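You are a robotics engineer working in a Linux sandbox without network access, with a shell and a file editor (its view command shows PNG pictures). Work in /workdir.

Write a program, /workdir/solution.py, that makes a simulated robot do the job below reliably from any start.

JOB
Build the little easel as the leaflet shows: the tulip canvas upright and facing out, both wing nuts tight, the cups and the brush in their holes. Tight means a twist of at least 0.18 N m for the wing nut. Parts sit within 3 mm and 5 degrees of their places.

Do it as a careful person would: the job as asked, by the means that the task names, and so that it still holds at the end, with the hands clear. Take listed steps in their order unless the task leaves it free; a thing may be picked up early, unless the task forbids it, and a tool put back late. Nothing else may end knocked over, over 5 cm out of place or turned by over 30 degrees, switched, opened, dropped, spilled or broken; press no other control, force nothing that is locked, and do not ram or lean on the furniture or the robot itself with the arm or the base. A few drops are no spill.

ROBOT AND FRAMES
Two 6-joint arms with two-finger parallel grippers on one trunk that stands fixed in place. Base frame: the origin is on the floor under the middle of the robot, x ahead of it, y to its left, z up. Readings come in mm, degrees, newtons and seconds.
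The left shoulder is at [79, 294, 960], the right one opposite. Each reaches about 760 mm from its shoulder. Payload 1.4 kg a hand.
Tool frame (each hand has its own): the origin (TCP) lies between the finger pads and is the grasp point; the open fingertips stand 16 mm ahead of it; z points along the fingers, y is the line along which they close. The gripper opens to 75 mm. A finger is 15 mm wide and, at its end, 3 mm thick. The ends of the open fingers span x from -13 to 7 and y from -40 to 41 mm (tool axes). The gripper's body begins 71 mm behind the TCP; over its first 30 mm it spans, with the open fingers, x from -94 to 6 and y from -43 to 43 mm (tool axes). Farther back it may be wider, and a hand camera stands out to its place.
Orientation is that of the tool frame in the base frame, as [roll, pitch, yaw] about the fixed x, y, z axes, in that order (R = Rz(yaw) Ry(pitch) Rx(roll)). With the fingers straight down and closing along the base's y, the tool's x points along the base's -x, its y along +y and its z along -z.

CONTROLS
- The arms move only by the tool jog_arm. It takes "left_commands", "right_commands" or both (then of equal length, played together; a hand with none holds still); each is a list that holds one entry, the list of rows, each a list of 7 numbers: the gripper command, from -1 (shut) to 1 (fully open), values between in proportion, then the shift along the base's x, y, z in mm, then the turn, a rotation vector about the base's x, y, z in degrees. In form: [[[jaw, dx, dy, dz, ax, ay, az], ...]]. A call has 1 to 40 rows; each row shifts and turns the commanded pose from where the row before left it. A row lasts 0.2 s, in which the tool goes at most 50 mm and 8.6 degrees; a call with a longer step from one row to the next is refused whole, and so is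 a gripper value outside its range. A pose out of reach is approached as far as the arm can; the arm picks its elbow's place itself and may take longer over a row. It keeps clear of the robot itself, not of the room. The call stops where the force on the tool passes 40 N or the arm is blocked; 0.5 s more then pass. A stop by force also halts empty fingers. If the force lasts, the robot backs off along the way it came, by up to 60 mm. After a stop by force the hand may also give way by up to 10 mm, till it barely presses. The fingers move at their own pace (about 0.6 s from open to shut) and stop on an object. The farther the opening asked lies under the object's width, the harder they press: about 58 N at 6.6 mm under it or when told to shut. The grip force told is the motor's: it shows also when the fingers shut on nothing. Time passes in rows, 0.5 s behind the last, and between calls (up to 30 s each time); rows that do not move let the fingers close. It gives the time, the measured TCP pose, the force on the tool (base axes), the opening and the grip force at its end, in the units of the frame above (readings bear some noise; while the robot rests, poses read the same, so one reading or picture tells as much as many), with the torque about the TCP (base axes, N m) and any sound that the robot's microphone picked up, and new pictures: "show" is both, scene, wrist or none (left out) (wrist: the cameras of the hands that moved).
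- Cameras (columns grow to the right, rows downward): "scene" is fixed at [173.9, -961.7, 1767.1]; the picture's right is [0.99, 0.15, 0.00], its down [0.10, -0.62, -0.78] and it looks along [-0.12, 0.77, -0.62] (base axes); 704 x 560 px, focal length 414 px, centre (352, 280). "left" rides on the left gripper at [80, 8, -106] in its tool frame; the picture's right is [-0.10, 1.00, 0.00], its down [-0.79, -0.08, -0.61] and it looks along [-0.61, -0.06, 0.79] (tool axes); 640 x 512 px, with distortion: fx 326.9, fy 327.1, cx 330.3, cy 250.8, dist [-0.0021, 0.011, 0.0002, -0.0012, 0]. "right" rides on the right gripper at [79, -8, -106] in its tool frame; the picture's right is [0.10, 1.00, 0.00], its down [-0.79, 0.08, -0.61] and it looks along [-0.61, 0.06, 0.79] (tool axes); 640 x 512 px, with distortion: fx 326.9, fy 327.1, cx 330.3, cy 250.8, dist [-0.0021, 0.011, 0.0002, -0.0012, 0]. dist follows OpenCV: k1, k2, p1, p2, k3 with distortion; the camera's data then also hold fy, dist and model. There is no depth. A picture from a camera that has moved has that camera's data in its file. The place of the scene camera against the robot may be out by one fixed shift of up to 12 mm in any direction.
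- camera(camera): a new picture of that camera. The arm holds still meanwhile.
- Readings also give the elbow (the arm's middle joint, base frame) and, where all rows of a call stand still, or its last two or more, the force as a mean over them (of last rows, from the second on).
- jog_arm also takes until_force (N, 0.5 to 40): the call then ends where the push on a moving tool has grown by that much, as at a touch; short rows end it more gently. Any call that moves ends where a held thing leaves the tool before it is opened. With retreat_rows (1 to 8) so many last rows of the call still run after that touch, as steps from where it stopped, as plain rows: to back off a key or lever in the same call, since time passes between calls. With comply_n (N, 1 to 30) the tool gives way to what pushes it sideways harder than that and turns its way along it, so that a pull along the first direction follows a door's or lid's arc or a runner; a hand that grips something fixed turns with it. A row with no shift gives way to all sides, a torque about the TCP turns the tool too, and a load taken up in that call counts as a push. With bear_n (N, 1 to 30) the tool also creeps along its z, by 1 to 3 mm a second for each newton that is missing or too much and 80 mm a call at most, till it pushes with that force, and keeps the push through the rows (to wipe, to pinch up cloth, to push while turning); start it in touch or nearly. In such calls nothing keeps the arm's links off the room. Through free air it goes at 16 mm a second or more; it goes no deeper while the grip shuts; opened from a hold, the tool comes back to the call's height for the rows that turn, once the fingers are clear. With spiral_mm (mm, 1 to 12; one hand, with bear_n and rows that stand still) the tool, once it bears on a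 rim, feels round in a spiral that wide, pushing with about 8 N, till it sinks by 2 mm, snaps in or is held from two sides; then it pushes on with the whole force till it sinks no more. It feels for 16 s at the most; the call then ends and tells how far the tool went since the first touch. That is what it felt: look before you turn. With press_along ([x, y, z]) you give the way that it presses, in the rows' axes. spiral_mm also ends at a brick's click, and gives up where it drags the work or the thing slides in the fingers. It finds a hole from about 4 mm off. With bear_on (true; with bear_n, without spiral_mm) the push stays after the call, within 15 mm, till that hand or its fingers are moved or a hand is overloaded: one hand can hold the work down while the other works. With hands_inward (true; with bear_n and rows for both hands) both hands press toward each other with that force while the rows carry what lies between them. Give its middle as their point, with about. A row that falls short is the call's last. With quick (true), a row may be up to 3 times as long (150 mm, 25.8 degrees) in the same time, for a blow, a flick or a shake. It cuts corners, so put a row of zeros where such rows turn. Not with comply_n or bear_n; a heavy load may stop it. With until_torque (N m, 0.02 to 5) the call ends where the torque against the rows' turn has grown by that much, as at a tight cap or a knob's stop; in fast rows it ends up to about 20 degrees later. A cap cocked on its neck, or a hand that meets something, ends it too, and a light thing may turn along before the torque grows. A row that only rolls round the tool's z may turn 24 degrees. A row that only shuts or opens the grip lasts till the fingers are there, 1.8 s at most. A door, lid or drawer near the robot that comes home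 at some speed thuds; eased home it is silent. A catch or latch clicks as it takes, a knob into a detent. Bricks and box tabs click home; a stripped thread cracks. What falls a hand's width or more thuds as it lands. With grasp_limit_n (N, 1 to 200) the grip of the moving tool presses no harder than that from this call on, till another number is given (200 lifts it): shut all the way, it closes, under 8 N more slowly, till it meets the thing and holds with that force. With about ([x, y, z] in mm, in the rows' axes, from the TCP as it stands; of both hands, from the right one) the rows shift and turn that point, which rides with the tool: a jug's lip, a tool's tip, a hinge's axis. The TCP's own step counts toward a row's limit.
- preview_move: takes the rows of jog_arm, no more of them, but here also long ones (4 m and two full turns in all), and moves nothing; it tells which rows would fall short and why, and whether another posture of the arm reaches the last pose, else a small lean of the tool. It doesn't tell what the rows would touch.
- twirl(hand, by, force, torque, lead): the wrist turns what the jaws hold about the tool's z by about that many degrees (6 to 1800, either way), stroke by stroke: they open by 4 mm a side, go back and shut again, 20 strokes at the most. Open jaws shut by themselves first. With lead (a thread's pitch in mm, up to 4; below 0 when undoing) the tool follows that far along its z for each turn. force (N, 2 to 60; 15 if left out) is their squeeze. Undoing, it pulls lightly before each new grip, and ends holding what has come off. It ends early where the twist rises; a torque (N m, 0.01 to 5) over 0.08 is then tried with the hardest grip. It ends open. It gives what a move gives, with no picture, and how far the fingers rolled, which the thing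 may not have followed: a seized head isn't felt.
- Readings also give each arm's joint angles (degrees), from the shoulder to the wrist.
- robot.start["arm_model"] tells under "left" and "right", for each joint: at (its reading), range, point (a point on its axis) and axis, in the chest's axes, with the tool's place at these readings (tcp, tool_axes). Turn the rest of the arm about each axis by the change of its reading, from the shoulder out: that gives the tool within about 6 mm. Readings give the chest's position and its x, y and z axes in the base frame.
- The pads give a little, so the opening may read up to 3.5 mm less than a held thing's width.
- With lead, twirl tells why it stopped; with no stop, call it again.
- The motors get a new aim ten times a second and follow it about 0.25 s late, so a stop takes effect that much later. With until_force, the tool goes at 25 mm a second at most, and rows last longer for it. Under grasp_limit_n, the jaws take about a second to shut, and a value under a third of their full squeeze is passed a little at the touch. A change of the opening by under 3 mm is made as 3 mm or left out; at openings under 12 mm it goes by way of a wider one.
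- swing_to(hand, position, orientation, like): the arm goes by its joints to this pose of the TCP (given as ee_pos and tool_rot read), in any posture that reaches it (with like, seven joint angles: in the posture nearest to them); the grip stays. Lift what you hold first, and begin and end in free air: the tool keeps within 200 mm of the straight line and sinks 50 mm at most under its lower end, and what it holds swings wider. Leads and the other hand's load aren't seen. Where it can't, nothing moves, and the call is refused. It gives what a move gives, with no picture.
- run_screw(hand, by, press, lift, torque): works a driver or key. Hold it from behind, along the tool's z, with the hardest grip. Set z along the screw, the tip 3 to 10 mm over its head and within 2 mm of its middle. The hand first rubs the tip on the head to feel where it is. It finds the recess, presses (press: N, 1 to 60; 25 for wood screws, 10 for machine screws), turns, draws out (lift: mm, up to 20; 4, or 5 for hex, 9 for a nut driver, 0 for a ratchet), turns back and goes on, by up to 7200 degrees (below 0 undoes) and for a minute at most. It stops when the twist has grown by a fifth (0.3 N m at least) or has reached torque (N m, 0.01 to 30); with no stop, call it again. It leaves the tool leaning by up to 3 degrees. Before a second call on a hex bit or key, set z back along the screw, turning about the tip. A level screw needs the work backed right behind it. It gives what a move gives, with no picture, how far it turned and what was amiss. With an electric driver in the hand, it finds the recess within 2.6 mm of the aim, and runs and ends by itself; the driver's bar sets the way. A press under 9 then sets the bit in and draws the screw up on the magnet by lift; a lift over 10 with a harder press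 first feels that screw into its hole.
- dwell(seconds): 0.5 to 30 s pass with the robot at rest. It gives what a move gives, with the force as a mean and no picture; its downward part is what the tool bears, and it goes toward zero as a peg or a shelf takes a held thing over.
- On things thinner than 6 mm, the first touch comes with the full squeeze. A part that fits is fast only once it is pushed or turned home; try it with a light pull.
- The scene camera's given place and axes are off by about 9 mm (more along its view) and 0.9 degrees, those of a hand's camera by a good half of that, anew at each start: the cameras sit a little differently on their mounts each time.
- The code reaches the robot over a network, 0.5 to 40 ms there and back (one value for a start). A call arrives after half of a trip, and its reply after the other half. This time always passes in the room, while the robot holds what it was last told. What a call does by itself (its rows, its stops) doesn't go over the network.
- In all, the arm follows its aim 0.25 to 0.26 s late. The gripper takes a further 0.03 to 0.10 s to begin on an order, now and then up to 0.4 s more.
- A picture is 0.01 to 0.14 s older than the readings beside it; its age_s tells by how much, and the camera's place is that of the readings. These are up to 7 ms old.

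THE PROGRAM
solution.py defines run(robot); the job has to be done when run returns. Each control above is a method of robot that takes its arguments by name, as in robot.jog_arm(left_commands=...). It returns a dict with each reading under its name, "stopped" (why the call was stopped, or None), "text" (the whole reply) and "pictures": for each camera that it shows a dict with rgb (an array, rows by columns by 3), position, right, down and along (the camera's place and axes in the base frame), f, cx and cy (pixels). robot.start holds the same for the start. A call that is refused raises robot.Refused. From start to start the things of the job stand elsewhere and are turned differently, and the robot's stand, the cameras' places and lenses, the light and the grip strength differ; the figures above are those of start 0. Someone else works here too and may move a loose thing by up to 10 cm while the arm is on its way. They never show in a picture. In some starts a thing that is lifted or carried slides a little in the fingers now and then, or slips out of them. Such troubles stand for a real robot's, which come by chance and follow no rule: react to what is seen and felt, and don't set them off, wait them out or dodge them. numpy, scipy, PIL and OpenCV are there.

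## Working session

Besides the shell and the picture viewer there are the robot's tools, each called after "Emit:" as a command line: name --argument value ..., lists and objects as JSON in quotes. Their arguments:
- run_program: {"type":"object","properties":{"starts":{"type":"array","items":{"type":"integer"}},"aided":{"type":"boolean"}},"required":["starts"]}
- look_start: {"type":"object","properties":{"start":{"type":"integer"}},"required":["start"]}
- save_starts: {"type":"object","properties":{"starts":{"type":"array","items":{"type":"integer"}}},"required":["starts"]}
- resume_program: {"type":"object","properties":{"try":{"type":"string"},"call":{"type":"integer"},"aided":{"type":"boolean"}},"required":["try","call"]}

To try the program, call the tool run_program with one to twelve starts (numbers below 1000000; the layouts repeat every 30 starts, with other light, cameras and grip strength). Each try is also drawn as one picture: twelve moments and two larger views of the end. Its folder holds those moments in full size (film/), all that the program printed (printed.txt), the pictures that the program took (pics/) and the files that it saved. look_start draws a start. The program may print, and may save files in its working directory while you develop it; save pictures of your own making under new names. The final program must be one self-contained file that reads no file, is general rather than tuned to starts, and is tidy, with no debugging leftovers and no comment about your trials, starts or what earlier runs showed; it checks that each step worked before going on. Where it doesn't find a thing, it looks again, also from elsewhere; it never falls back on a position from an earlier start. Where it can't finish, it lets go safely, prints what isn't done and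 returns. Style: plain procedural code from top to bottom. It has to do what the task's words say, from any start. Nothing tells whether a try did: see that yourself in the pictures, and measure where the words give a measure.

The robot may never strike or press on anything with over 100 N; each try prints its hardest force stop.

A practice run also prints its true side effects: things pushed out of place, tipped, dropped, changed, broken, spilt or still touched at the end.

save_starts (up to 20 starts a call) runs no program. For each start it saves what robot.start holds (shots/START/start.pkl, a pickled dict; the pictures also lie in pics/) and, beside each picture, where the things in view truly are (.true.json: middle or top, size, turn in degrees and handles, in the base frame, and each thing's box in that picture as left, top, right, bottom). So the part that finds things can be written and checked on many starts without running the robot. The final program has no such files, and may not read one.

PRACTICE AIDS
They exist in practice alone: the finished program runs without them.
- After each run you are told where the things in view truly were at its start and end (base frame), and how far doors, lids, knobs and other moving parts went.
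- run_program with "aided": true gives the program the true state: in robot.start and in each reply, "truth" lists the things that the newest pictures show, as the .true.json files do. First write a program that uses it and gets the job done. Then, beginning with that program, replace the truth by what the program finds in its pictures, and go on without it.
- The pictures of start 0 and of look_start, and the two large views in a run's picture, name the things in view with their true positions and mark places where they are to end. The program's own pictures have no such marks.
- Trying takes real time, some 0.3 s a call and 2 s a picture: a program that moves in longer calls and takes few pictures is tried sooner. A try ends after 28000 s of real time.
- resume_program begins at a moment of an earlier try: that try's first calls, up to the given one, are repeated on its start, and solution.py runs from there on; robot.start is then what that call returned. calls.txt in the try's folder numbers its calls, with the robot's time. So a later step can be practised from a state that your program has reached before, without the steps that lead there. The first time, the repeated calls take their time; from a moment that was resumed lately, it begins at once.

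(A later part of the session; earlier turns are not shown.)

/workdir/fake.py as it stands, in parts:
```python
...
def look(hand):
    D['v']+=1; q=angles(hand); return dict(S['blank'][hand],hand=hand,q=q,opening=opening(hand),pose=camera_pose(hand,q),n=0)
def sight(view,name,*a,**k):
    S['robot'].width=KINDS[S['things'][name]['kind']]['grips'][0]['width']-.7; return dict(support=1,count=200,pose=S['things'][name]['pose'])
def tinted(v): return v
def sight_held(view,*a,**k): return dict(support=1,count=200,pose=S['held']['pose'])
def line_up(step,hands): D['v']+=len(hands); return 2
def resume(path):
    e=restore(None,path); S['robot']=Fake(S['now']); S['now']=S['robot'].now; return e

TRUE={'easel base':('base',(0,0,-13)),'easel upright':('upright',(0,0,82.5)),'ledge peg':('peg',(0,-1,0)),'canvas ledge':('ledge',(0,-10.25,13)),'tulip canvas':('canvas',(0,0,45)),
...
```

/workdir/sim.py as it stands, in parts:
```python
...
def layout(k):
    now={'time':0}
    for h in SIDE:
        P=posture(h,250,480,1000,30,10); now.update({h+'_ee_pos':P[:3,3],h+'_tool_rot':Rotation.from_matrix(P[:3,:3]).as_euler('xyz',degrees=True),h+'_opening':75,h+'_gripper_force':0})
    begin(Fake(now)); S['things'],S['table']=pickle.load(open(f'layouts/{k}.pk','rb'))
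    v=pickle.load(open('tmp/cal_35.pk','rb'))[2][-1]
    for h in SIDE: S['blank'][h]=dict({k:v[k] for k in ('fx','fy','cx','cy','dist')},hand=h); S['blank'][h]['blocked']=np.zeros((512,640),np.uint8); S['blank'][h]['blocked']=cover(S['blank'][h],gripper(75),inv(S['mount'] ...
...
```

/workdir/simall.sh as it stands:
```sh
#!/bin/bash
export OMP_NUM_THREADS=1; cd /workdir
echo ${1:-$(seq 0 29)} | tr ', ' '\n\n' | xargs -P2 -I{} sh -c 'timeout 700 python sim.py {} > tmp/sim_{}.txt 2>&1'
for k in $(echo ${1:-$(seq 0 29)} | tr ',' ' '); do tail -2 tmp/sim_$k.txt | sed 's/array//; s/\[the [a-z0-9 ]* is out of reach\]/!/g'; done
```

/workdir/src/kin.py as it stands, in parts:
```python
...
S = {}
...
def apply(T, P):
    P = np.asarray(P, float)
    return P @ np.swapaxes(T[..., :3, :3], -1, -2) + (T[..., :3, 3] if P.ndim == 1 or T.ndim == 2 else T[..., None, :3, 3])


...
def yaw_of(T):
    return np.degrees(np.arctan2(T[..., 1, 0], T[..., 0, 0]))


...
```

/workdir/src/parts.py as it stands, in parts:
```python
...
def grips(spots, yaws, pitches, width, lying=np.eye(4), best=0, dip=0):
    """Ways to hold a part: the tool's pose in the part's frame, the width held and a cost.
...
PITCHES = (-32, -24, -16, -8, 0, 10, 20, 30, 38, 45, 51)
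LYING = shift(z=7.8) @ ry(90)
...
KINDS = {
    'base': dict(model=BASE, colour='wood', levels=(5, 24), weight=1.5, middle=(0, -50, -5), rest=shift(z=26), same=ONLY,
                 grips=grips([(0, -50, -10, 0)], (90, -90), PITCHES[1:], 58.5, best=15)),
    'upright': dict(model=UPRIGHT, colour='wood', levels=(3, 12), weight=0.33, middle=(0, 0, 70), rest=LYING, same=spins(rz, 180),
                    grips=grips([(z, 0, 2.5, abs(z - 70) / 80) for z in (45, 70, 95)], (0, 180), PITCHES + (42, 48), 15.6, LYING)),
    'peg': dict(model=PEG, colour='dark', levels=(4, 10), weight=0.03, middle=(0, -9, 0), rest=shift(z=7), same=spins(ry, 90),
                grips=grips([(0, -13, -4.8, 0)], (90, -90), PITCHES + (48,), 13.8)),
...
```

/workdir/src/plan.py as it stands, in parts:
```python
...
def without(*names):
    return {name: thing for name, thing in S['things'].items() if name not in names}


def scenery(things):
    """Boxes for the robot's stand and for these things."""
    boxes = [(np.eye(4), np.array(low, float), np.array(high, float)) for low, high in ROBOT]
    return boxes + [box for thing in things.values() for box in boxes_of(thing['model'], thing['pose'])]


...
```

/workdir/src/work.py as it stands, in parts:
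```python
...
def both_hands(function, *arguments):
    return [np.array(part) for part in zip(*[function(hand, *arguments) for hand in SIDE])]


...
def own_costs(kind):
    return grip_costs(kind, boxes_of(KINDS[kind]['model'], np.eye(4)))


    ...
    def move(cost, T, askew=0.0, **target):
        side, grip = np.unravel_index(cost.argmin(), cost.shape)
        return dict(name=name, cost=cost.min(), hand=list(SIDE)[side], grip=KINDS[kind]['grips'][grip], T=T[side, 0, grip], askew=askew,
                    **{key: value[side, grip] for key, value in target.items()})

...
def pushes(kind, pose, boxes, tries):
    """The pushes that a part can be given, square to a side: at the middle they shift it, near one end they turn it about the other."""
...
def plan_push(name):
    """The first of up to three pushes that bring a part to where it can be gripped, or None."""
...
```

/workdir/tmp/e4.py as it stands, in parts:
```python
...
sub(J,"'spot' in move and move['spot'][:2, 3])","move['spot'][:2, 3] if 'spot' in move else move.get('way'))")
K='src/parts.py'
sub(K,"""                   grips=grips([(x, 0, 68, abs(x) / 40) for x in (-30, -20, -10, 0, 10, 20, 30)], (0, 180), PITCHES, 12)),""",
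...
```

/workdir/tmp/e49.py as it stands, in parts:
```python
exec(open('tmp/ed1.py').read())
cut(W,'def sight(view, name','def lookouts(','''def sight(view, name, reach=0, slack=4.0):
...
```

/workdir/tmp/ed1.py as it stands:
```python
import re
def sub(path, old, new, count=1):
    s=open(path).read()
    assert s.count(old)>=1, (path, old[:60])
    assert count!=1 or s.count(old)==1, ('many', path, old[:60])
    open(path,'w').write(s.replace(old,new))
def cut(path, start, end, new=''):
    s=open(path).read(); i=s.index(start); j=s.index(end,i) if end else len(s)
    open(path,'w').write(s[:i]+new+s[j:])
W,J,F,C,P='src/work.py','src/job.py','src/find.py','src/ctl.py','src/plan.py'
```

```bash
cd /workdir && export OMP_NUM_THREADS=1; (timeout 500 python sim.py 17 v > tmp/v17.txt 2>&1 &); timeout 500 python sim.py 18 v > tmp/v18.txt 2>&1; grep -B4 -A1 "stopped off" tmp/v18.txt | cut -c1-200; sleep 200; cut -c1-170 tmp/v17.txt | head -40
```

```text
137 pinched 25.0 0 [-0.04 -0.01 -0.03 -0.    0.01  0.  ]
137 pinched 25.0 0 [-0.03 -0.02 -0.03 -0.    0.01  0.  ]
137 pinched 25.0 0 [-0.04 -0.01 -0.03 -0.    0.01  0.  ]
140 === MOVE ledge right 14.73 0.0 [386.9  343.97]
140 stopped off [ 3.77  7.14 14.84  2.29 -1.19 -0.03]
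Traceback (most recent call last):
29 sites [ 370. -156.] -90: inf [ 385. -130.] -85: 54.5 [ 385. -180.] -90: 83.3 [ 430. -180.] -100: inf [ 385. -150.] -70: inf [ 400. -190.] -70: 85.8 [ 430. -150.] -110:
37 slide plan 13.72 [ 369.67 -155.63  383.81 -132.46  400.   -110.  ] ['clamp', 'upright 1', 'nut 2'] [('right', 31, np.float64(2.5))]
38 === MOVE clamp left 6.91 0.0 [484.17 332.54]
42 slide plan 10.72 [ 369.67 -155.63  383.81 -132.46  400.   -110.  ] ['upright 1', 'nut 2'] [('right', 31, np.float64(2.5))]
43 === MOVE upright 1 left 5.55 0.0 [349.27 362.32]
47 slide plan 7.72 [ 369.67 -155.63  383.81 -132.46  400.   -110.  ] ['nut 2'] [('right', 31, np.float64(2.5))]
47 === MOVE nut 2 right 6.49 0.0 [269.98 134.38]
50 slide plan 4.72 [ 369.67 -155.63  383.81 -132.46  400.   -110.  ] [] [('right', 31, np.float64(2.5))]
50   trailing [26.91 15.83  0.  ] -0.15 [ 3.01  1.79 -0.  ]
50   trailing [-3.59 -1.76  0.  ] 0.13 [-0.49 -0.26 -0.  ]
50   trailing [0.38 0.32 0.  ] 0.02 [-0.03 -0.04 -0.  ]
50 slid [ 0.3   0.29  2.68  0.07 -0.04  0.02]
160 === MOVE nut 2 right 6.64 0.0 [ 360.22 -406.82]
259 === MOVE cup 2 left 6.76 0.0 [387.1  165.57]
```

```bash
cd /workdir && export OMP_NUM_THREADS=1; grep -E "=== MOVE|pushed along|TROUBLE|!!" runs/046_start167/log.txt | cut -c1-150 | head -14; grep "things" runs/046_start167/log.txt | cut -c1-700; cat tmp/s5.py; cut -c1-170 tmp/v17.txt | tail -5
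```

```text
[46] === MOVE clamp left 6.82 0.0 [421.13 330.95]
[61] === MOVE upright 1 left 5.56 0.0 [349.27 362.32]
[75] === MOVE nut 2 right 6.62 0.0 [273.46 138.06]
[180] === MOVE nut 2 right 6.74 0.0 [ 376.89 -386.8 ]
[199] === MOVE cup 2 left 6.95 0.0 [395.1  182.97]
[215] === MOVE upright 2 left 19.11 0.0 [   3.46 -113.95    0.  ]
[221] pushed along [   3.46 -113.95    0.  ] [   4.24 -111.98    0.4    -0.06    0.06   -0.23]
[226] === MOVE upright 2 left 9.66 0.0 [59.96  2.29  0.  ]
[228] !! left None ["left hand out of reach, approached as far as the arm can: row 27 (row 27: the arm would meet the robot's body; short by 12.0 mm a
[230] TROUBLE the left arm was stopped on its way 
[231] === MOVE upright 2 left 9.28 0.0 [59.96  2.29  0.  ]
[237] pushed along [59.96  2.29  0.  ] [55.77  1.22  4.34  0.02  0.56 -0.07]
[243] === MOVE upright 2 left 5.8 0.0 [328.39 214.71]
[286] === MOVE peg 2 left 13.66 8 [330.95 210.86]
[46] things {'base': [370.0, -156.0, -90.0], 'leaflet': [619.0, -286.0, -91.0], 'ledge': [390.0, -537.0, 83.0], 'rack': [467.0, -381.0, 0.0], 'brush': [467.0, -381.0, 0.0], 'washer 1': [467.0, -436.0, 0.0], 'washer 2': [467.0, -481.0, 0.0], 'clamp': [395.0, 80.0, -90.0], 'upright 1': [295.0, 14.0, 86.0], 'upright 2': [188.0, -30.0, 92.0], 'crossbar': [293.0, -460.0, 78.0], 'stand': [476.0, 59.0, -90.0], 'canvas': [476.0, 59.0, -90.0], 'cup 1': [326.0, -339.0, 150.0], 'cup 2': [205.0, -140.0, -30.0], 'peg 1': [241.0, -268.0, 66.0], 'peg 2': [555.0, 110.0, 166.0], 'nut 1': [230.0, -354.0, -97.0], 'nut 2': [487.0, -128.0, 11.0]} [[ 138. -774.]
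import sys
exec(open('/workdir/sim.py').read().split("if __name__")[0])
layout(17); S['done']=1; S['things'].pop('upright 1'); S['site']=shift(400,-120,766)@rz(-90); S['things']['base']=easel(S['site'])
for n in ('clamp','nut 2','cup 2'): S['things'].pop(n)
t=S['things']['upright 2']; print(t['pose'].round(2), apply(t['pose'],t['model']['points']).min(0), apply(t['pose'],t['model']['points']).max(0))
boxes=scenery(without('upright 2'))
for askew in (0,8,-8,16,-16,25,-25,35,-35):
    print(askew,(both_hands(pick_costs,'upright',t['pose'][None],boxes,askew)[0]+own_costs('upright')).min((1,2)))
for k in range(4):
    S['failed']=[dict(hand='x')]*k
    t0=time.time(); P=pushes('upright',t['pose'],boxes,6000); print(len(P),time.time()-t0)
    for p in [p for p in P if 10<p["path"][-1][0]<30]: print(p['hand'],round(p['cost'],1),p['path'][-1].round(),apply(p['T'],(0,0,16)).round(),p['T'][:3,2].round(2),round(float(yaw_of(p['motion']))),apply(p['pose'],[(0,0,0),(0,0,160)])[:,:2].round().ravel())
50   trailing [-3.59 -1.76  0.  ] 0.13 [-0.49 -0.26 -0.  ]
50   trailing [0.38 0.32 0.  ] 0.02 [-0.03 -0.04 -0.  ]
50 slid [ 0.3   0.29  2.68  0.07 -0.04  0.02]
160 === MOVE nut 2 right 6.64 0.0 [ 360.22 -406.82]
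259 === MOVE cup 2 left 6.76 0.0 [387.1  165.57]
```

```bash
cd /workdir && export OMP_NUM_THREADS=1; cat > tmp/s8.py <<'E'
import sys
exec(open('/workdir/sim.py').read().split("if __name__")[0])
resume('runs/046_start167/state_'+sys.argv[1]+'.pk')
t=S['things']['upright 2']; print(apply(t['pose'],t['model']['points']).min(0), apply(t['pose'],t['model']['points']).max(0))
boxes=scenery(without('upright 2'))
t0=time.time(); P=pushes('upright',t['pose'],boxes,14000); print(len(P),time.time()-t0)
for p in P: print(p['hand'],round(p['cost'],1),p['path'][-1].round(),apply(p['T'],(0,0,16)).round(),p['T'][:3,2].round(2),round(float(yaw_of(p['motion']))))
t0=time.time(); p=plan_push('upright 2'); print(p and (p['cost'],p['path'][-1],p['pose'][:3,3]),time.time()-t0)
E
ls runs/046_start167/state_2[0-3]* | tr '\n' ' '; (python tmp/s8.py 226 > tmp/o2.txt 2>&1 &);  python tmp/s8.py 215; sleep 5; cat tmp/o2.txt
```

```text
runs/046_start167/state_215.pk runs/046_start167/state_223.pk runs/046_start167/state_226.pk runs/046_start167/state_230.pk runs/046_start167/state_231.pk runs/046_start167/state_239.pk [163.96 -47.81 740.  ] [211.56 130.41 755.6 ]
30 25.767218828201294
left 7.5 [-1. 24.  0.] [192. -56. 743.] [-0.34  0.11 -0.93] 0
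left 7.9 [-1. 42.  0.] [192. -56. 743.] [-0.34  0.11 -0.93] 0
left 8.2 [-2. 60.  0.] [185. -56. 743.] [-0.38  0.05 -0.92] 0
left 8.5 [-2. 78.  0.] [185. -56. 743.] [-0.38  0.05 -0.92] 0
left 8.8 [-3. 96.  0.] [185. -56. 743.] [-0.38  0.05 -0.92] 0
left 9.1 [ -3. 114.   0.] [185. -56. 743.] [-0.38  0.05 -0.92] 0
right 7.5 [-1. 24.  0.] [185. -55. 743.] [-0.35  0.14 -0.93] 0
right 7.8 [-1. 42.  0.] [185. -55. 743.] [-0.35  0.14 -0.93] 0
right 8.1 [-2. 60.  0.] [185. -55. 743.] [-0.35  0.14 -0.93] 0
right 8.4 [-2. 78.  0.] [185. -55. 743.] [-0.35  0.14 -0.93] 0
right 8.7 [-3. 96.  0.] [185. -55. 743.] [-0.35  0.14 -0.93] 0
right 9.0 [ -3. 114.   0.] [185. -55. 743.] [-0.35  0.14 -0.93] 0
left 6.7 [-24.  -1.   0.] [203.  40. 744.] [-0.48 -0.27 -0.84] 0
left 7.7 [-42.  -1.   0.] [203.  39. 744.] [-0.48 -0.34 -0.81] 0
left 6.5 [-24.  -0.   0.] [201.  96. 744.] [-0.57 -0.07 -0.82] 7
left 7.4 [-42.  -3.   0.] [201.  96. 744.] [-0.57 -0.07 -0.82] 14
right 7.2 [-24.  -0.   0.] [201.  99. 744.] [-0.57  0.12 -0.81] 7
left 7.9 [-24.  -3.   0.] [218. -19. 743.] [-0.46 -0.4  -0.79] -7
left 6.8 [  1. -24.   0.] [185. 162. 744.] [-0.53 -0.1  -0.84] 0
left 7.1 [  1. -42.   0.] [185. 162. 744.] [-0.53 -0.1  -0.84] 0
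left 7.4 [  2. -60.   0.] [185. 162. 744.] [-0.53 -0.1  -0.84] 0
left 7.7 [  2. -78.   0.] [185. 162. 744.] [-0.53 -0.1  -0.84] 0
left 8.0 [  3. -96.   0.] [185. 162. 744.] [-0.53 -0.1  -0.84] 0
left 8.3 [   3. -114.    0.] [185. 162. 744.] [-0.53 -0.1  -0.84] 0
right 7.6 [  1. -24.   0.] [179. 162. 744.] [-0.49  0.19 -0.85] 0
right 7.9 [  1. -42.   0.] [179. 162. 744.] [-0.49  0.19 -0.85] 0
right 8.2 [  2. -60.   0.] [179. 162. 744.] [-0.49  0.19 -0.85] 0
right 8.5 [  2. -78.   0.] [179. 162. 744.] [-0.49  0.19 -0.85] 0
right 8.9 [  3. -96.   0.] [179. 162. 744.] [-0.46  0.17 -0.87] 0
right 9.3 [   3. -114.    0.] [179. 162. 743.] [-0.42  0.15 -0.9 ] 0
None 141.6127450466156
[ 172.06 -157.58  740.  ] [219.71  20.71 755.6 ]
27 25.651987314224243
left 8.2 [-1. 24.  0.] [ 200. -165.  743.] [-0.33 -0.17 -0.93] 0
left 8.5 [-2. 42.  0.] [ 200. -165.  743.] [-0.33 -0.17 -0.93] 0
left 8.8 [-2. 60.  0.] [ 200. -165.  743.] [-0.33 -0.17 -0.93] 0
left 9.1 [-3. 78.  0.] [ 200. -165.  743.] [-0.33 -0.17 -0.93] 0
left 9.4 [-4. 96.  0.] [ 200. -165.  743.] [-0.33 -0.17 -0.93] 0
left 9.7 [ -4. 114.   0.] [ 200. -165.  743.] [-0.33 -0.17 -0.93] 0
right 7.1 [-1. 24.  0.] [ 193. -164.  744.] [-0.5   0.24 -0.83] 0
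right 7.5 [-2. 42.  0.] [ 198. -167.  744.] [-0.44  0.26 -0.86] 0
right 7.8 [-2. 60.  0.] [ 198. -167.  744.] [-0.44  0.26 -0.86] 0
right 8.3 [-3. 78.  0.] [ 193. -164.  743.] [-0.36  0.09 -0.93] 0
right 8.6 [-4. 96.  0.] [ 193. -164.  743.] [-0.36  0.09 -0.93] 0
right 8.9 [ -4. 114.   0.] [ 193. -164.  743.] [-0.36  0.09 -0.93] 0
left 7.2 [-24.  -0.   0.] [209. -12. 743.] [-0.35 -0.23 -0.91] 7
left 6.7 [-24.  -3.   0.] [ 226. -128.  743.] [-0.37 -0.5  -0.78] -7
right 6.9 [-24.  -3.   0.] [ 226. -122.  743.] [-0.43  0.41 -0.8 ] -7
left 6.7 [  1. -24.   0.] [191.  52. 744.] [-0.52 -0.25 -0.82] 0
left 7.2 [  2. -42.   0.] [191.  52. 744.] [-0.48 -0.33 -0.82] 0
left 7.6 [  2. -60.   0.] [191.  52. 743.] [-0.38 -0.2  -0.9 ] 0
left 8.2 [  3. -78.   0.] [192.  52. 743.] [-0.32  0.02 -0.95] 0
left 8.5 [  4. -96.   0.] [192.  52. 743.] [-0.32  0.02 -0.95] 0
left 8.9 [   4. -114.    0.] [192.  52. 743.] [-0.32  0.02 -0.95] 0
right 7.3 [  1. -24.   0.] [185.  52. 743.] [-0.42 -0.11 -0.9 ] 0
right 8.0 [  2. -42.   0.] [185.  52. 743.] [-0.42 -0.11 -0.9 ] 0
right 8.6 [  2. -60.   0.] [191.  53. 743.] [-0.38 -0.07 -0.92] 0
right 9.0 [  3. -78.   0.] [191.  53. 743.] [-0.38 -0.07 -0.92] 0
right 9.3 [  4. -96.   0.] [191.  53. 743.] [-0.38 -0.07 -0.92] 0
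right 9.6 [   4. -114.    0.] [191.  53. 743.] [-0.38 -0.07 -0.92] 0
None 141.67707777023315
```

```bash
cd /workdir && export OMP_NUM_THREADS=1; python - <<'E'
exec(open('tmp/ed1.py').read())
sub('src/parts.py',"(0, 180), PITCHES + (42, 48), 15.6, LYING)),","""(0, 180), PITCHES + (42, 48), 15.6, LYING)
                    + [grip for s in (-1, 1) for grip in grips([(3.9, 19 * s, 2.5, 2)], (90 * s,), (-40,) + PITCHES[:4], 7.4, LYING, -20)]),""")
E
cat > tmp/s9.py <<'E'
import sys
exec(open('/workdir/sim.py').read().split("if __name__")[0])
print(own_costs('upright')[-10:])
for k in (17,5,28,11):
    layout(k); t=min((S['things'][n] for n in ('upright 1','upright 2')),key=lambda t:t['pose'][0,3]); n=[n for n in S['things'] if S['things'][n] is t][0]
    print(k,apply(t['pose'],[(0,0,0),(0,0,160)])[:,:2].round().ravel())
    for things in ({},without(n)):
        c=both_hands(pick_costs,'upright',t['pose'][None],scenery(things))[0]; print('  ',c[:,0,:-10].min(1),c[0,0,-10:],c[1,0,-10:])
E
python tmp/s9.py
```

```text
[2.2  2.07 2.01 2.01 2.07 2.2  2.07 2.01 2.01 2.07]
17 [187. -28. 183. 132.]
   [inf inf] [2.07 1.   1.18 1.47 4.73  inf  inf  inf  inf  inf] [1.95 0.96 1.15 1.45 4.71  inf  inf  inf  inf  inf]
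   [inf inf] [ inf  inf 1.94 1.47 4.73  inf  inf  inf  inf  inf] [ inf  inf 1.92 1.45 4.71  inf  inf  inf  inf  inf]
5 [178. 336. 177. 496.]
   [inf inf] [1.86 1.02 1.12  inf  inf  inf  inf  inf  inf  inf] [inf inf inf inf inf inf inf inf inf inf]
   [inf inf] [ inf 3.24 1.12  inf  inf  inf  inf  inf  inf  inf] [inf inf inf inf inf inf inf inf inf inf]
28 [186. 298. 190. 458.]
   [inf inf] [1.72 0.88 1.1  2.19  inf  inf  inf  inf  inf  inf] [inf inf inf inf inf inf inf inf inf inf]
   [inf inf] [ inf 2.45 1.1  2.19  inf  inf  inf  inf  inf  inf] [inf inf inf inf inf inf inf inf inf inf]
11 [207. 260. 190. 420.]
   [inf inf] [1.6  0.74 0.88 1.38 4.77  inf  inf  inf  inf  inf] [inf inf inf inf inf inf inf inf inf inf]
   [inf inf] [ inf  inf 1.63 1.43 4.77  inf  inf  inf  inf  inf] [inf inf inf inf inf inf inf inf inf inf]
```

```bash
cd /workdir && export OMP_NUM_THREADS=1; ./simall.sh 17,5,28,11 2>&1 | cut -c1-420
```

```text
17 (([ 400., -110.]), -70) mv(clamp l 7) mv(upright 1 l 6) mv(nut 2 r 6) slide uprL1 mv(upright 2 l 8) [the fingers missed the upright 2] mv(upright 2 r 10) [the fingers missed the upright 2] mv(upright 2 l 10) [the fingers missed the upright 2] FAILED the fingers missed the upright 2 75s
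5 (([391., 109.]), -110) slide mv(nut 2 l 7) uprL2 mv(upright 2 l 10) [the fingers missed the upright 2] mv(upright 2 l 11) [the fingers missed the upright 2] mv(upright 2 l 13) [the fingers missed the upright 2] FAILED the fingers missed the upright 2 78s
28 (([400., 201.]), -70) mv(upright 1 l 6) slide mv(peg 1 r 8 DRAG[25. 55.]) mv(peg 1 r 17 a35) uprL2 mv(upright 2 l 9) [the fingers missed the upright 2] mv(upright 2 l 11) [the fingers missed the upright 2] mv(upright 2 l 13) [the fingers missed the upright 2] FAILED the fingers missed the upright 2 128s
11 (([390.,  70.]), -90) uprL2 mv(upright 2 l 9) [the fingers missed the upright 2] mv(upright 2 l 11) [the fingers missed the upright 2] mv(upright 2 l 11) [the fingers missed the upright 2] FAILED the fingers missed the upright 2 52s
```

```bash
cd /workdir && export OMP_NUM_THREADS=1; python - <<'E'
exec(open('tmp/ed1.py').read())
sub('fake.py',"    S['robot'].width=KINDS[S['things'][name]['kind']]['grips'][0]['width']-.7; return dict(","    return dict(")
sub('fake.py',"def tinted(v): return v","""def tinted(v): return v
grasp0=grasp
def grasp(move): S['robot'].width=move['grip']['width']-.7; return grasp0(move)
beyond0=beyond
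def beyond(hand,q,*a):
    held=S['held']; S['held']=None; r=beyond0(hand,q,*a); S['held']=held; return r""")
E
./simall.sh 17,5,28,11,18,10 2>&1 | cut -c1-420
```

```text
17 (([ 400., -110.]), -70) mv(clamp l 7) mv(upright 1 l 6) mv(nut 2 r 6) slide uprL1 mv(upright 2 l 8) uprL1 mv(peg 1 r 13) pegR8 pinch3/inf mv(peg 2 l 14 a8) pegR5 pinchinf/4 mv(ledge r 9) ledL4 canL3 claL2 croR4 wasR4 wasR7 nutR2 wrench1/1 nutR4 wrenchinf/1 cupR3 cupR4 bruR1 108s
5 (([391., 109.]), -110) slide mv(nut 2 l 7) uprL2 mv(upright 2 l 10) uprL3 mv(peg 1 l 10) pegL5 pinch4/inf mv(peg 2 l 15) pegL6 pinchinf/4 mv(ledge r 8) ledR4 canL2 claL3 mv(crossbar r 7) croR2 wasL5 wasR7 nutL2 wrench1/inf nutL3 wrench1/1 cupR3 cupL4 bruR1 125s
28 (([400., 201.]), -70) mv(upright 1 l 6) slide mv(peg 1 r 8 DRAG[25. 55.]) mv(peg 1 r 17 a35) uprL2 mv(upright 2 l 9) uprL2 mv(clamp l 14) pegR8 pinch4/inf mv(peg 2 r 11) pegR5 pinchinf/4 mv(ledge l 9) ledL4 canL2 claL2 mv(crossbar r 12 a16) croL2 wasL9 mv(washer 2 r 20) wasL6 nutL2 wrench1/inf nutL3 wrench1/inf cupL2 cupL3 bruR1 213s
11 (([390.,  70.]), -90) uprL2 mv(upright 2 l 9) uprL2 mv(clamp l 17) mv(peg 1 l 11) pegL6 pinch4/inf mv(ledge r 20) mv(peg 2 l 11) pegL6 pinchinf/5 ledR4 canL2 claL2 croR6 wasR5 wasR8 nutL3 wrench1/inf mv(nut 2 r 9) nutR2 wrench1/1 cupR3 cupR4 bruR1 110s
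18 (([414., -10.]), -104) mv(crossbar r 6) mv(peg 2 l 10) mv(nut 2 r 6) slide slide mv(peg 1 l 18 a8) uprL2 uprL2 pegL5 pinch4/inf mv(cup 1 r 12) pegL6 pinchinf/4 mv(ledge r 15) ledL6 mv(canvas l 17 a10) canL2 claL3 croR2 wasR4 wasR7 nutR2 wrench1/3 nutR2 wrench3/1 cupR2 cupR2 bruR1 188s
10 (([384.,  80.]), -90) mv(peg 1 r 11) slide mv(nut 2 l 10 DRAG[ 12. -21.]) uprL2 uprL4 mv(clamp l 13) pegR7 pinch4/inf mv(peg 2 l 12) pegL7 pinchinf/4 mv(ledge r 9) ledR4 canL2 claL2 mv(crossbar r 7) croR2 wasR6 wasR8 nutL4 wrench1/inf nutL7 wrench1/1 cupR3 cupR3 bruR1 162s
```

```bash
cd /workdir && export OMP_NUM_THREADS=1; ./build.sh find.py job.py && cp solution.py tmp/solution_047.py; cat build.sh; wc solution.py
```

```text
#!/bin/bash
cd /workdir/src; cat kin.py vis.py models.py parts.py devlog.py ctl.py plan.py work.py "$@" > ../solution.py
cd ..; python lint.py
  2806  18639 143379 solution.py
```

Emit:
run_program --starts '[181,182,183,186,187,185,190,197,196,195]' --aided true

```text
start 181: the program ran to its end; ended at 2279 s after 1143 calls; force stops 0; side effects: none; picture: runs/047_start181/film.png
truly, at the start (base frame, mm): easel base middle [446.0, -69.0, 753.0], turned 96.0 degrees; canvas ledge middle [621.0, -210.0, 753.0], turned -91.0 degrees; tulip canvas middle [575.0, 160.0, 790.0], turned -90.0 degrees; canvas clamp middle [490.0, 205.0, 746.0], turned -83.0 degrees; easel crossbar middle [376.0, -322.0, 746.0], turned -61.0 degrees; red paintbrush middle [565.0, -280.0, 809.0], turned -90.0 degrees; easel upright middle [407.0, 208.0, 748.0], turned 89.0 degrees; ledge peg middle [266.0, 76.0, 747.0], turned -21.0 degrees; washer middle [565.0, -335.0, 757.0], turned -90.0 degrees; dipper cup middle [286.0, -122.0, 761.0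], turned 134.0 degrees; easel upright middle [325.0, 215.0, 748.0], turned 93.0 degrees; ledge peg middle [574.0, 21.0, 747.0], turned -171.0 degrees; washer middle [565.0, -380.0, 757.0], turned -90.0 degrees; dipper cup middle [515.0, -495.0, 761.0], turned 116.0 degrees; wing nut middle [312.0, 18.0, 748.0], turned -118.0 degrees; wing nut middle [288.0, -273.0, 748.0], turned -94.0 degrees
truly, at the end (base frame, mm): easel base middle [420.0, -66.0, 753.0], turned -96.0 degrees; canvas ledge middle [444.0, -68.0, 808.0], turned -96.0 degrees; tulip canvas middle [436.0, -68.0, 853.0], turned -96.0 degrees; canvas clamp middle [440.0, -68.0, 904.0], turned -96.0 degrees; easel crossbar middle [455.0, -70.0, 932.0], turned 85.0 degrees; red paintbrush middle [362.0, -163.0, 811.0], turned -79.0 degrees; ledge peg middle [440.0, -123.0, 788.0], turned -97.0 degrees; washer middle [450.0, -125.0, 939.0], turned -17.0 degrees; dipper cup middle [376.0, -16.0, 767.0], turned -127.0 degrees; easel upright middle [449.0, -124.0, 848.0], turned 82.0 degrees; dipper cup middle [367.0, -106.0, 767.0], turned 95.0 degrees; wing nut middle [449.0, -124.0, 948.0], turned 155.0 degrees
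The easel is built.
calls 1143 cpu 205

start 182: the program ran to its end; ended at 1978 s after 979 calls; force stops 0; side effects: none; picture: runs/047_start182/film.png
truly, at the start (base frame, mm): easel base middle [481.0, 126.0, 753.0], turned -96.0 degrees; canvas ledge middle [424.0, -215.0, 753.0], turned 100.0 degrees; tulip canvas middle [525.0, 360.0, 790.0], turned -90.0 degrees; canvas clamp middle [466.0, 399.0, 746.0], turned -97.0 degrees; easel crossbar middle [299.0, -39.0, 746.0], turned 96.0 degrees; red paintbrush middle [515.0, -80.0, 809.0], turned -90.0 degrees; easel upright middle [350.0, 413.0, 748.0], turned 92.0 degrees; ledge peg middle [321.0, 227.0, 747.0], turned -172.0 degrees; washer middle [515.0, -135.0, 757.0], turned -90.0 degrees; dipper cup middle [302.0, -261.0, 761.0], turned 36.0 degrees; easel upright middle [247.0, 428.0, 748.0], turned 97.0 degrees; ledge peg middle [352.0, -31.0, 747.0], turned -35.0 degrees; washer middle [515.0, -180.0, 757.0], turned -90.0 degrees; dipper cup middle [664.0, -71.0, 761.0], turned -162.0 degrees; wing nut middle [325.0, -195.0, 748.0], turned 15.0 degrees
truly, at the end (base frame, mm): easel base middle [403.0, 71.0, 753.0], turned -90.0 degrees; canvas ledge middle [427.0, 71.0, 807.0], turned -90.0 degrees; tulip canvas middle [418.0, 71.0, 853.0], turned -89.0 degrees; canvas clamp middle [423.0, 71.0, 904.0], turned -90.0 degrees; easel crossbar middle [438.0, 71.0, 932.0], turned 91.0 degrees; red paintbrush middle [356.0, -32.0, 811.0], turned -89.0 degrees; easel upright middle [438.0, 16.0, 849.0], turned 88.0 degrees; ledge peg middle [429.0, 16.0, 788.0], turned -91.0 degrees; washer middle [438.0, 15.0, 939.0], turned -8.0 degrees; dipper cup middle [353.0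, 117.0, 767.0], turned -16.0 degrees; easel upright middle [438.0, 126.0, 848.0], turned 89.0 degrees; ledge peg middle [428.0, 126.0, 788.0], turned -92.0 degrees; dipper cup middle [354.0, 25.0, 767.0], turned -176.0 degrees; wing nut middle [438.0, 16.0, 948.0], turned 21.0 degrees
The easel is built.
calls 979 cpu 179

start 183: the program ran to its end; ended at 2066 s after 1006 calls; force stops 0; side effects: none; picture: runs/047_start183/film.png
truly, at the start (base frame, mm): easel base middle [443.0, -30.0, 753.0], turned -92.0 degrees; canvas ledge middle [437.0, -279.0, 753.0], turned 79.0 degrees; tulip canvas middle [525.0, 210.0, 790.0], turned -90.0 degrees; canvas clamp middle [593.0, 126.0, 746.0], turned 76.0 degrees; easel crossbar middle [580.0, -169.0, 746.0], turned -71.0 degrees; red paintbrush middle [515.0, -230.0, 809.0], turned -90.0 degrees; easel upright middle [347.0, 257.0, 748.0], turned 94.0 degrees; ledge peg middle [445.0, 149.0, 747.0], turned -40.0 degrees; washer middle [515.0, -285.0, 757.0], turned -90.0 degrees; dipper cup middle [279.0, -216.0, 761.0], turned 87.0 degrees; easel upright middle [249.0, 245.0, 748.0], turned 89.0 degrees; ledge peg middle [596.0, -57.0, 747.0], turned -142.0 degrees; washer middle [515.0, -330.0, 757.0], turned -90.0 degrees; dipper cup middle [350.0, -314.0, 761.0], turned 113.0 degrees; wing nut middle [275.0, -273.0, 748.0], turned 11.0 degrees; wing nut middle [323.0, 77.0, 748.0], turned -180.0 degrees
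truly, at the end (base frame, mm): easel base middle [417.0, -37.0, 753.0], turned -95.0 degrees; canvas ledge middle [442.0, -40.0, 807.0], turned -95.0 degrees; tulip canvas middle [432.0, -39.0, 853.0], turned -95.0 degrees; canvas clamp middle [437.0, -39.0, 904.0], turned -95.0 degrees; easel crossbar middle [452.0, -41.0, 932.0], turned -94.0 degrees; red paintbrush middle [356.0, -138.0, 811.0], turned -95.0 degrees; easel upright middle [447.0, -95.0, 849.0], turned 83.0 degrees; ledge peg middle [448.0, 15.0, 788.0], turned -97.0 degrees; washer middle [447.0, -95.0, 939.0], turned 0.0 degrees; dipper cup middle [373.0, 13.0, 767.0], turned 174.0 degrees; ledge peg middle [438.0, -94.0, 788.0], turned -96.0 degrees; dipper cup middle [364.0, -78.0, 767.0], turned 31.0 degrees; wing nut middle [447.0, -95.0, 948.0], turned 127.0 degrees
The easel is built.
calls 1006 cpu 181

start 186: the program ran to its end; ended at 2283 s after 1148 calls; force stops 0; side effects: none; picture: runs/047_start186/film.png
truly, at the start (base frame, mm): easel base middle [534.0, -3.0, 753.0], turned 93.0 degrees; canvas ledge middle [439.0, -254.0, 753.0], turned -86.0 degrees; tulip canvas middle [525.0, 260.0, 790.0], turned -90.0 degrees; canvas clamp middle [455.0, 313.0, 746.0], turned -92.0 degrees; easel crossbar middle [318.0, -361.0, 746.0], turned 129.0 degrees; red paintbrush middle [515.0, -180.0, 809.0], turned -90.0 degrees; easel upright middle [372.0, 305.0, 748.0], turned 96.0 degrees; ledge peg middle [356.0, 15.0, 747.0], turned 179.0 degrees; washer middle [512.0, -237.0, 757.0], turned -91.0 degrees; dipper cup middle [380.0, -104.0, 761.0], turned -5.0 degrees; easel upright middle [287.0, 279.0, 748.0], turned 88.0 degrees; ledge peg middle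 [244.0, -47.0, 747.0], turned -172.0 degrees; washer middle [515.0, -280.0, 757.0], turned -90.0 degrees; dipper cup middle [324.0, -163.0, 761.0], turned -52.0 degrees; wing nut middle [353.0, 164.0, 748.0], turned 147.0 degrees; wing nut middle [401.0, 12.0, 748.0], turned -73.0 degrees
truly, at the end (base frame, mm): easel base middle [403.0, 73.0, 753.0], turned -92.0 degrees; canvas ledge middle [427.0, 73.0, 807.0], turned -92.0 degrees; tulip canvas middle [419.0, 73.0, 853.0], turned -91.0 degrees; canvas clamp middle [423.0, 73.0, 904.0], turned -92.0 degrees; easel crossbar middle [439.0, 72.0, 932.0], turned -91.0 degrees; red paintbrush middle [353.0, -28.0, 811.0], turned -92.0 degrees; easel upright middle [436.0, 18.0, 849.0], turned 86.0 degrees; ledge peg middle [430.0, 128.0, 788.0], turned -93.0 degrees; washer middle [437.0, 17.0, 939.0], turned -15.0 degrees; dipper cup middle [355.0, 120.0, 767.0], turned -82.0 degrees; easel upright middle [439.0, 127.0, 848.0], turned 87.0 degrees; ledge peg middle [427.0, 18.0, 788.0], turned -94.0 degrees; washer middle [439.0, 128.0, 939.0], turned -16.0 degrees; dipper cup middle [352.0, 31.0, 767.0], turned -113.0 degrees; wing nut middle [436.0, 18.0, 948.0], turned 154.0 degrees; wing nut middle [439.0, 127.0, 948.0], turned -50.0 degrees
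The easel is built.
calls 1148 cpu 229

start 187: the program ran to its end; ended at 953 s after 438 calls; force stops 0; side effects: none; picture: runs/047_start187/film.png
truly, at the start (base frame, mm): easel base middle [464.0, 17.0, 753.0], turned -93.0 degrees; canvas ledge middle [448.0, -232.0, 753.0], turned -88.0 degrees; tulip canvas middle [525.0, 260.0, 790.0], turned -90.0 degrees; canvas clamp middle [447.0, 290.0, 746.0], turned -101.0 degrees; easel crossbar middle [378.0, -230.0, 746.0], turned -97.0 degrees; red paintbrush middle [515.0, -180.0, 809.0], turned -90.0 degrees; easel upright middle [363.0, 266.0, 748.0], turned 90.0 degrees; ledge peg middle [224.0, 92.0, 747.0], turned -125.0 degrees; washer middle [515.0, -235.0, 757.0], turned -90.0 degrees; dipper cup middle [327.0, -392.0, 761.0], turned -169.0 degrees; easel upright middle [243.0, 271.0, 748.0], turned 82.0 degrees; ledge peg middle [262.0, -147.0, 747.0], turned -157.0 degrees; washer middle [515.0, -280.0, 757.0], turned -90.0 degrees; dipper cup middle [391.0, -393.0, 761.0], turned 119.0 degrees; wing nut middle [322.0, -28.0, 748.0], turned 109.0 degrees; wing nut middle [310.0, -216.0, 748.0], turned -80.0 degrees
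truly, at the end (base frame, mm): easel base middle [436.0, 30.0, 753.0], turned -90.0 degrees; canvas ledge middle [295.0, 287.0, 753.0], turned -89.0 degrees; tulip canvas middle [525.0, 260.0, 790.0], turned -89.0 degrees; canvas clamp middle [327.0, 508.0, 746.0], turned -24.0 degrees; easel crossbar middle [421.0, -475.0, 746.0], turned -158.0 degrees; red paintbrush middle [515.0, -180.0, 809.0], turned -90.0 degrees; easel upright middle [470.0, -25.0, 848.0], turned 90.0 degrees; ledge peg middle [461.0, -25.0, 788.0], turned -90.0 degrees; washer middle [515.0, -235.0, 757.0], turned -90.0 degrees; dipper cup middle [327.0, -392.0, 761.0], turned -169.0 degrees; easel upright middle [471.0, 84.0, 848.0], turned 90.0 degrees; washer middle [515.0, -280.0, 757.0], turned -90.0 degrees; dipper cup middle [391.0, -393.0, 761.0], turned 119.0 degrees
Stopped because the right hand was held up - still to be fitted: ledge, canvas, clamp, crossbar, washer, washer, nut, nut, cup, cup, brush
calls 438 cpu 133

start 185: the program ran to its end; ended at 2754 s after 1328 calls; force stops 0; side effects: none; picture: runs/047_start185/film.png
truly, at the start (base frame, mm): easel base middle [423.0, 169.0, 753.0], turned -91.0 degrees; canvas ledge middle [390.0, -211.0, 753.0], turned 95.0 degrees; tulip canvas middle [475.0, 410.0, 790.0], turned -90.0 degrees; canvas clamp middle [384.0, 415.0, 746.0], turned -88.0 degrees; easel crossbar middle [249.0, -235.0, 746.0], turned -14.0 degrees; red paintbrush middle [465.0, -30.0, 809.0], turned -90.0 degrees; easel upright middle [294.0, 431.0, 748.0], turned 92.0 degrees; ledge peg middle [277.0, 245.0, 747.0], turned -64.0 degrees; washer middle [458.0, -87.0, 757.0], turned -87.0 degrees; dipper cup middle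 [201.0, 190.0, 761.0], turned -31.0 degrees; easel upright middle [177.0, 420.0, 748.0], turned 91.0 degrees; ledge peg middle [231.0, 44.0, 747.0], turned 92.0 degrees; washer middle [465.0, -130.0, 757.0], turned -90.0 degrees; dipper cup middle [539.0, -142.0, 761.0], turned -98.0 degrees; wing nut middle [536.0, -18.0, 748.0], turned 127.0 degrees; wing nut middle [278.0, -153.0, 748.0], turned 22.0 degrees
truly, at the end (base frame, mm): easel base middle [387.0, 116.0, 753.0], turned -113.0 degrees; canvas ledge middle [409.0, 107.0, 808.0], turned -113.0 degrees; tulip canvas middle [399.0, 108.0, 853.0], turned -113.0 degrees; canvas clamp middle [405.0, 109.0, 904.0], turned -113.0 degrees; easel crossbar middle [419.0, 103.0, 932.0], turned 68.0 degrees; red paintbrush middle [302.0, 41.0, 811.0], turned -86.0 degrees; easel upright middle [398.0, 52.0, 849.0], turned 65.0 degrees; ledge peg middle [432.0, 157.0, 788.0], turned -115.0 degrees; washer middle [397.0, 52.0, 939.0], turned 132.0 degrees; dipper cup middle [324.0, 94.0, 767.0], turned -158.0 degrees; easel upright middle [440.0, 153.0, 848.0], turned 66.0 degrees; ledge peg middle [389.0, 56.0, 788.0], turned -115.0 degrees; dipper cup middle [359.0, 178.0, 767.0], turned -122.0 degrees; wing nut middle [398.0, 53.0, 948.0], turned 148.0 degrees; wing nut middle [440.0, 153.0, 948.0], turned 136.0 degrees
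The easel is built.
calls 1328 cpu 277

start 190: the program ran to its end; ended at 1891 s after 799 calls; force stops 0; side effects: none; picture: runs/047_start190/film.png
truly, at the start (base frame, mm): easel base middle [471.0, 70.0, 753.0], turned -86.0 degrees; canvas ledge middle [441.0, -352.0, 753.0], turned 15.0 degrees; tulip canvas middle [475.0, 310.0, 790.0], turned -90.0 degrees; canvas clamp middle [380.0, 350.0, 746.0], turned 89.0 degrees; easel crossbar middle [269.0, -129.0, 746.0], turned -24.0 degrees; red paintbrush middle [465.0, -130.0, 809.0], turned -90.0 degrees; easel upright middle [305.0, 338.0, 748.0], turned 90.0 degrees; ledge peg middle [339.0, 66.0, 747.0], turned -1.0 degrees; washer middle [474.0, -187.0, 757.0], turned -87.0 degrees; dipper cup middle [322.0, -221.0, 761.0], turned -3.0 degrees; easel upright middle [230.0, 369.0, 748.0], turned 85.0 degrees; ledge peg middle [272.0, 63.0, 747.0], turned 132.0 degrees; washer middle [465.0, -230.0, 757.0], turned -90.0 degrees; dipper cup middle [537.0, -236.0, 761.0], turned 31.0 degrees; wing nut middle [170.0, 121.0, 748.0], turned -42.0 degrees; wing nut middle [194.0, 53.0, 748.0], turned -7.0 degrees
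truly, at the end (base frame, mm): easel base middle [403.0, 43.0, 753.0], turned -108.0 degrees; canvas ledge middle [427.0, 36.0, 807.0], turned -109.0 degrees; tulip canvas middle [418.0, 39.0, 853.0], turned -109.0 degrees; canvas clamp middle [422.0, 37.0, 904.0], turned -109.0 degrees; easel crossbar middle [437.0, 32.0, 932.0], turned 71.0 degrees; red paintbrush middle [469.0, -134.0, 809.0], turned -90.0 degrees; easel upright middle [419.0, -20.0, 848.0], turned 72.0 degrees; washer middle [419.0, -20.0, 939.0], turned -18.0 degrees; dipper cup middle [322.0, -221.0, 761.0], turned -3.0 degrees; easel upright middle [454.0, 84.0, 848.0], turned 70.0 degrees; washer middle [454.0, 84.0, 939.0], turned -53.0 degrees; dipper cup middle [537.0, -236.0, 761.0], turned 31.0 degrees; wing nut middle [454.0, 84.0, 948.0], turned 23.0 degrees
Stopped because the nut 2 is out of reach - still to be fitted: nut, cup, cup, brush
calls 799 cpu 1685

start 197: the program ran to its end; ended at 2168 s after 1094 calls; force stops 0; side effects: none; picture: runs/047_start197/film.png
truly, at the start (base frame, mm): easel base middle [368.0, -155.0, 753.0], turned -90.0 degrees; canvas ledge middle [397.0, -537.0, 753.0], turned 83.0 degrees; tulip canvas middle [475.0, 60.0, 790.0], turned -90.0 degrees; canvas clamp middle [379.0, 80.0, 746.0], turned -90.0 degrees; easel crossbar middle [291.0, -459.0, 746.0], turned 78.0 degrees; red paintbrush middle [465.0, -380.0, 809.0], turned -90.0 degrees; easel upright middle [300.0, 97.0, 748.0], turned 86.0 degrees; ledge peg middle [557.0, 107.0, 747.0], turned 165.0 degrees; washer middle [465.0, -435.0, 757.0], turned -90.0 degrees; dipper cup middle [323.0, -337.0, 761.0], turned -106.0 degrees; easel upright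 middle [186.0, 52.0, 748.0], turned 92.0 degrees; ledge peg middle [240.0, -267.0, 747.0], turned 65.0 degrees; washer middle [465.0, -480.0, 757.0], turned -90.0 degrees; dipper cup middle [205.0, -138.0, 761.0], turned 172.0 degrees; wing nut middle [228.0, -353.0, 748.0], turned -76.0 degrees; wing nut middle [487.0, -124.0, 748.0], turned -170.0 degrees
truly, at the end (base frame, mm): easel base middle [403.0, -112.0, 753.0], turned -70.0 degrees; canvas ledge middle [426.0, -104.0, 807.0], turned -70.0 degrees; tulip canvas middle [418.0, -109.0, 853.0], turned -70.0 degrees; canvas clamp middle [422.0, -106.0, 904.0], turned -70.0 degrees; easel crossbar middle [437.0, -100.0, 932.0], turned 110.0 degrees; red paintbrush middle [393.0, -225.0, 811.0], turned -52.0 degrees; easel upright middle [455.0, -152.0, 849.0], turned 108.0 degrees; ledge peg middle [408.0, -52.0, 788.0], turned -72.0 degrees; dipper cup middle [341.0, -86.0, 767.0], turned 5.0 degrees; easel upright middle [417.0, -49.0, 848.0], turned 108.0 degrees; ledge peg middle [446.0, -155.0, 788.0], turned -71.0 degrees; dipper cup middle [372.0, -171.0, 767.0], turned 87.0 degrees
The easel is built.
calls 1094 cpu 209

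start 196: the program ran to its end; ended at 2127 s after 1063 calls; force stops 0; side effects: none; picture: runs/047_start196/film.png
truly, at the start (base frame, mm): easel base middle [452.0, 66.0, 753.0], turned -176.0 degrees; canvas ledge middle [440.0, -204.0, 753.0], turned -89.0 degrees; tulip canvas middle [525.0, 310.0, 790.0], turned -90.0 degrees; canvas clamp middle [439.0, 402.0, 746.0], turned 95.0 degrees; easel crossbar middle [306.0, -304.0, 746.0], turned 77.0 degrees; red paintbrush middle [515.0, -130.0, 809.0], turned -90.0 degrees; easel upright middle [359.0, 389.0, 748.0], turned 94.0 degrees; ledge peg middle [480.0, 202.0, 747.0], turned 90.0 degrees; washer middle [515.0, -185.0, 757.0], turned -90.0 degrees; dipper cup middle [328.0, -142.0, 761.0], turned 149.0 degrees; easel upright middle [238.0, 334.0, 748.0], turned 86.0 degrees; washer middle [515.0, -230.0, 757.0], turned -90.0 degrees; dipper cup middle [591.0, -67.0, 761.0], turned 18.0 degrees; wing nut middle [280.0, 119.0, 748.0], turned -165.0 degrees; leaflet middle [733.0, 62.0, 873.0], turned -91.0 degrees
truly, at the end (base frame, mm): easel base middle [412.0, 20.0, 753.0], turned -95.0 degrees; canvas ledge middle [436.0, 18.0, 807.0], turned -95.0 degrees; tulip canvas middle [427.0, 18.0, 853.0], turned -95.0 degrees; canvas clamp middle [432.0, 18.0, 904.0], turned -95.0 degrees; easel crossbar middle [447.0, 16.0, 932.0], turned 86.0 degrees; red paintbrush middle [355.0, -78.0, 811.0], turned -95.0 degrees; easel upright middle [442.0, -38.0, 849.0], turned 83.0 degrees; ledge peg middle [433.0, -37.0, 788.0], turned -96.0 degrees; dipper cup middle [367.0, 69.0, 767.0], turned -128.0 degrees; easel upright middle [451.0, 72.0, 848.0], turned 84.0 degrees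; ledge peg middle [442.0, 73.0, 788.0], turned -97.0 degrees; dipper cup middle [359.0, -21.0, 767.0], turned -3.0 degrees
The easel is built.
calls 1063 cpu 187

start 195: the program ran to its end; ended at 1983 s after 1024 calls; force stops 0; side effects: none; picture: runs/047_start195/film.png
truly, at the start (base frame, mm): easel base middle [440.0, 120.0, 753.0], turned -90.0 degrees; canvas ledge middle [438.0, -138.0, 753.0], turned -96.0 degrees; tulip canvas middle [525.0, 360.0, 790.0], turned -90.0 degrees; canvas clamp middle [437.0, 377.0, 746.0], turned 87.0 degrees; easel crossbar middle [278.0, -228.0, 746.0], turned -152.0 degrees; red paintbrush middle [515.0, -80.0, 809.0], turned -90.0 degrees; easel upright middle [354.0, 381.0, 748.0], turned 94.0 degrees; ledge peg middle [288.0, 31.0, 747.0], turned 47.0 degrees; washer middle [515.0, -135.0, 757.0], turned -90.0 degrees; dipper cup middle [271.0, -116.0, 761.0], turned -108.0 degrees; easel upright middle [252.0, 355.0, 748.0], turned 73.0 degrees; ledge peg middle [569.0, 63.0, 747.0], turned 107.0 degrees; washer middle [515.0, -180.0, 757.0], turned -90.0 degrees; dipper cup middle [601.0, -222.0, 761.0], turned 170.0 degrees; wing nut middle [267.0, 120.0, 748.0], turned 157.0 degrees; wing nut middle [368.0, -312.0, 748.0], turned 39.0 degrees
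truly, at the end (base frame, mm): easel base middle [396.0, 89.0, 753.0], turned -85.0 degrees; canvas ledge middle [420.0, 91.0, 807.0], turned -85.0 degrees; tulip canvas middle [412.0, 91.0, 853.0], turned -85.0 degrees; canvas clamp middle [416.0, 91.0, 904.0], turned -85.0 degrees; easel crossbar middle [431.0, 92.0, 932.0], turned -84.0 degrees; red paintbrush middle [357.0, -17.0, 811.0], turned -40.0 degrees; easel upright middle [435.0, 37.0, 848.0], turned 93.0 degrees; ledge peg middle [426.0, 37.0, 788.0], turned -87.0 degrees; dipper cup middle [350.0, 40.0, 767.0], turned -178.0 degrees; easel upright middle [426.0, 147.0, 849.0], turned 94.0 degrees; ledge peg middle [417.0, 147.0, 788.0], turned -87.0 degrees; dipper cup middle [343.0, 130.0, 767.0], turned -155.0 degrees; wing nut middle [426.0, 147.0, 948.0], turned 38.0 degrees
The easel is built.
calls 1024 cpu 176
```

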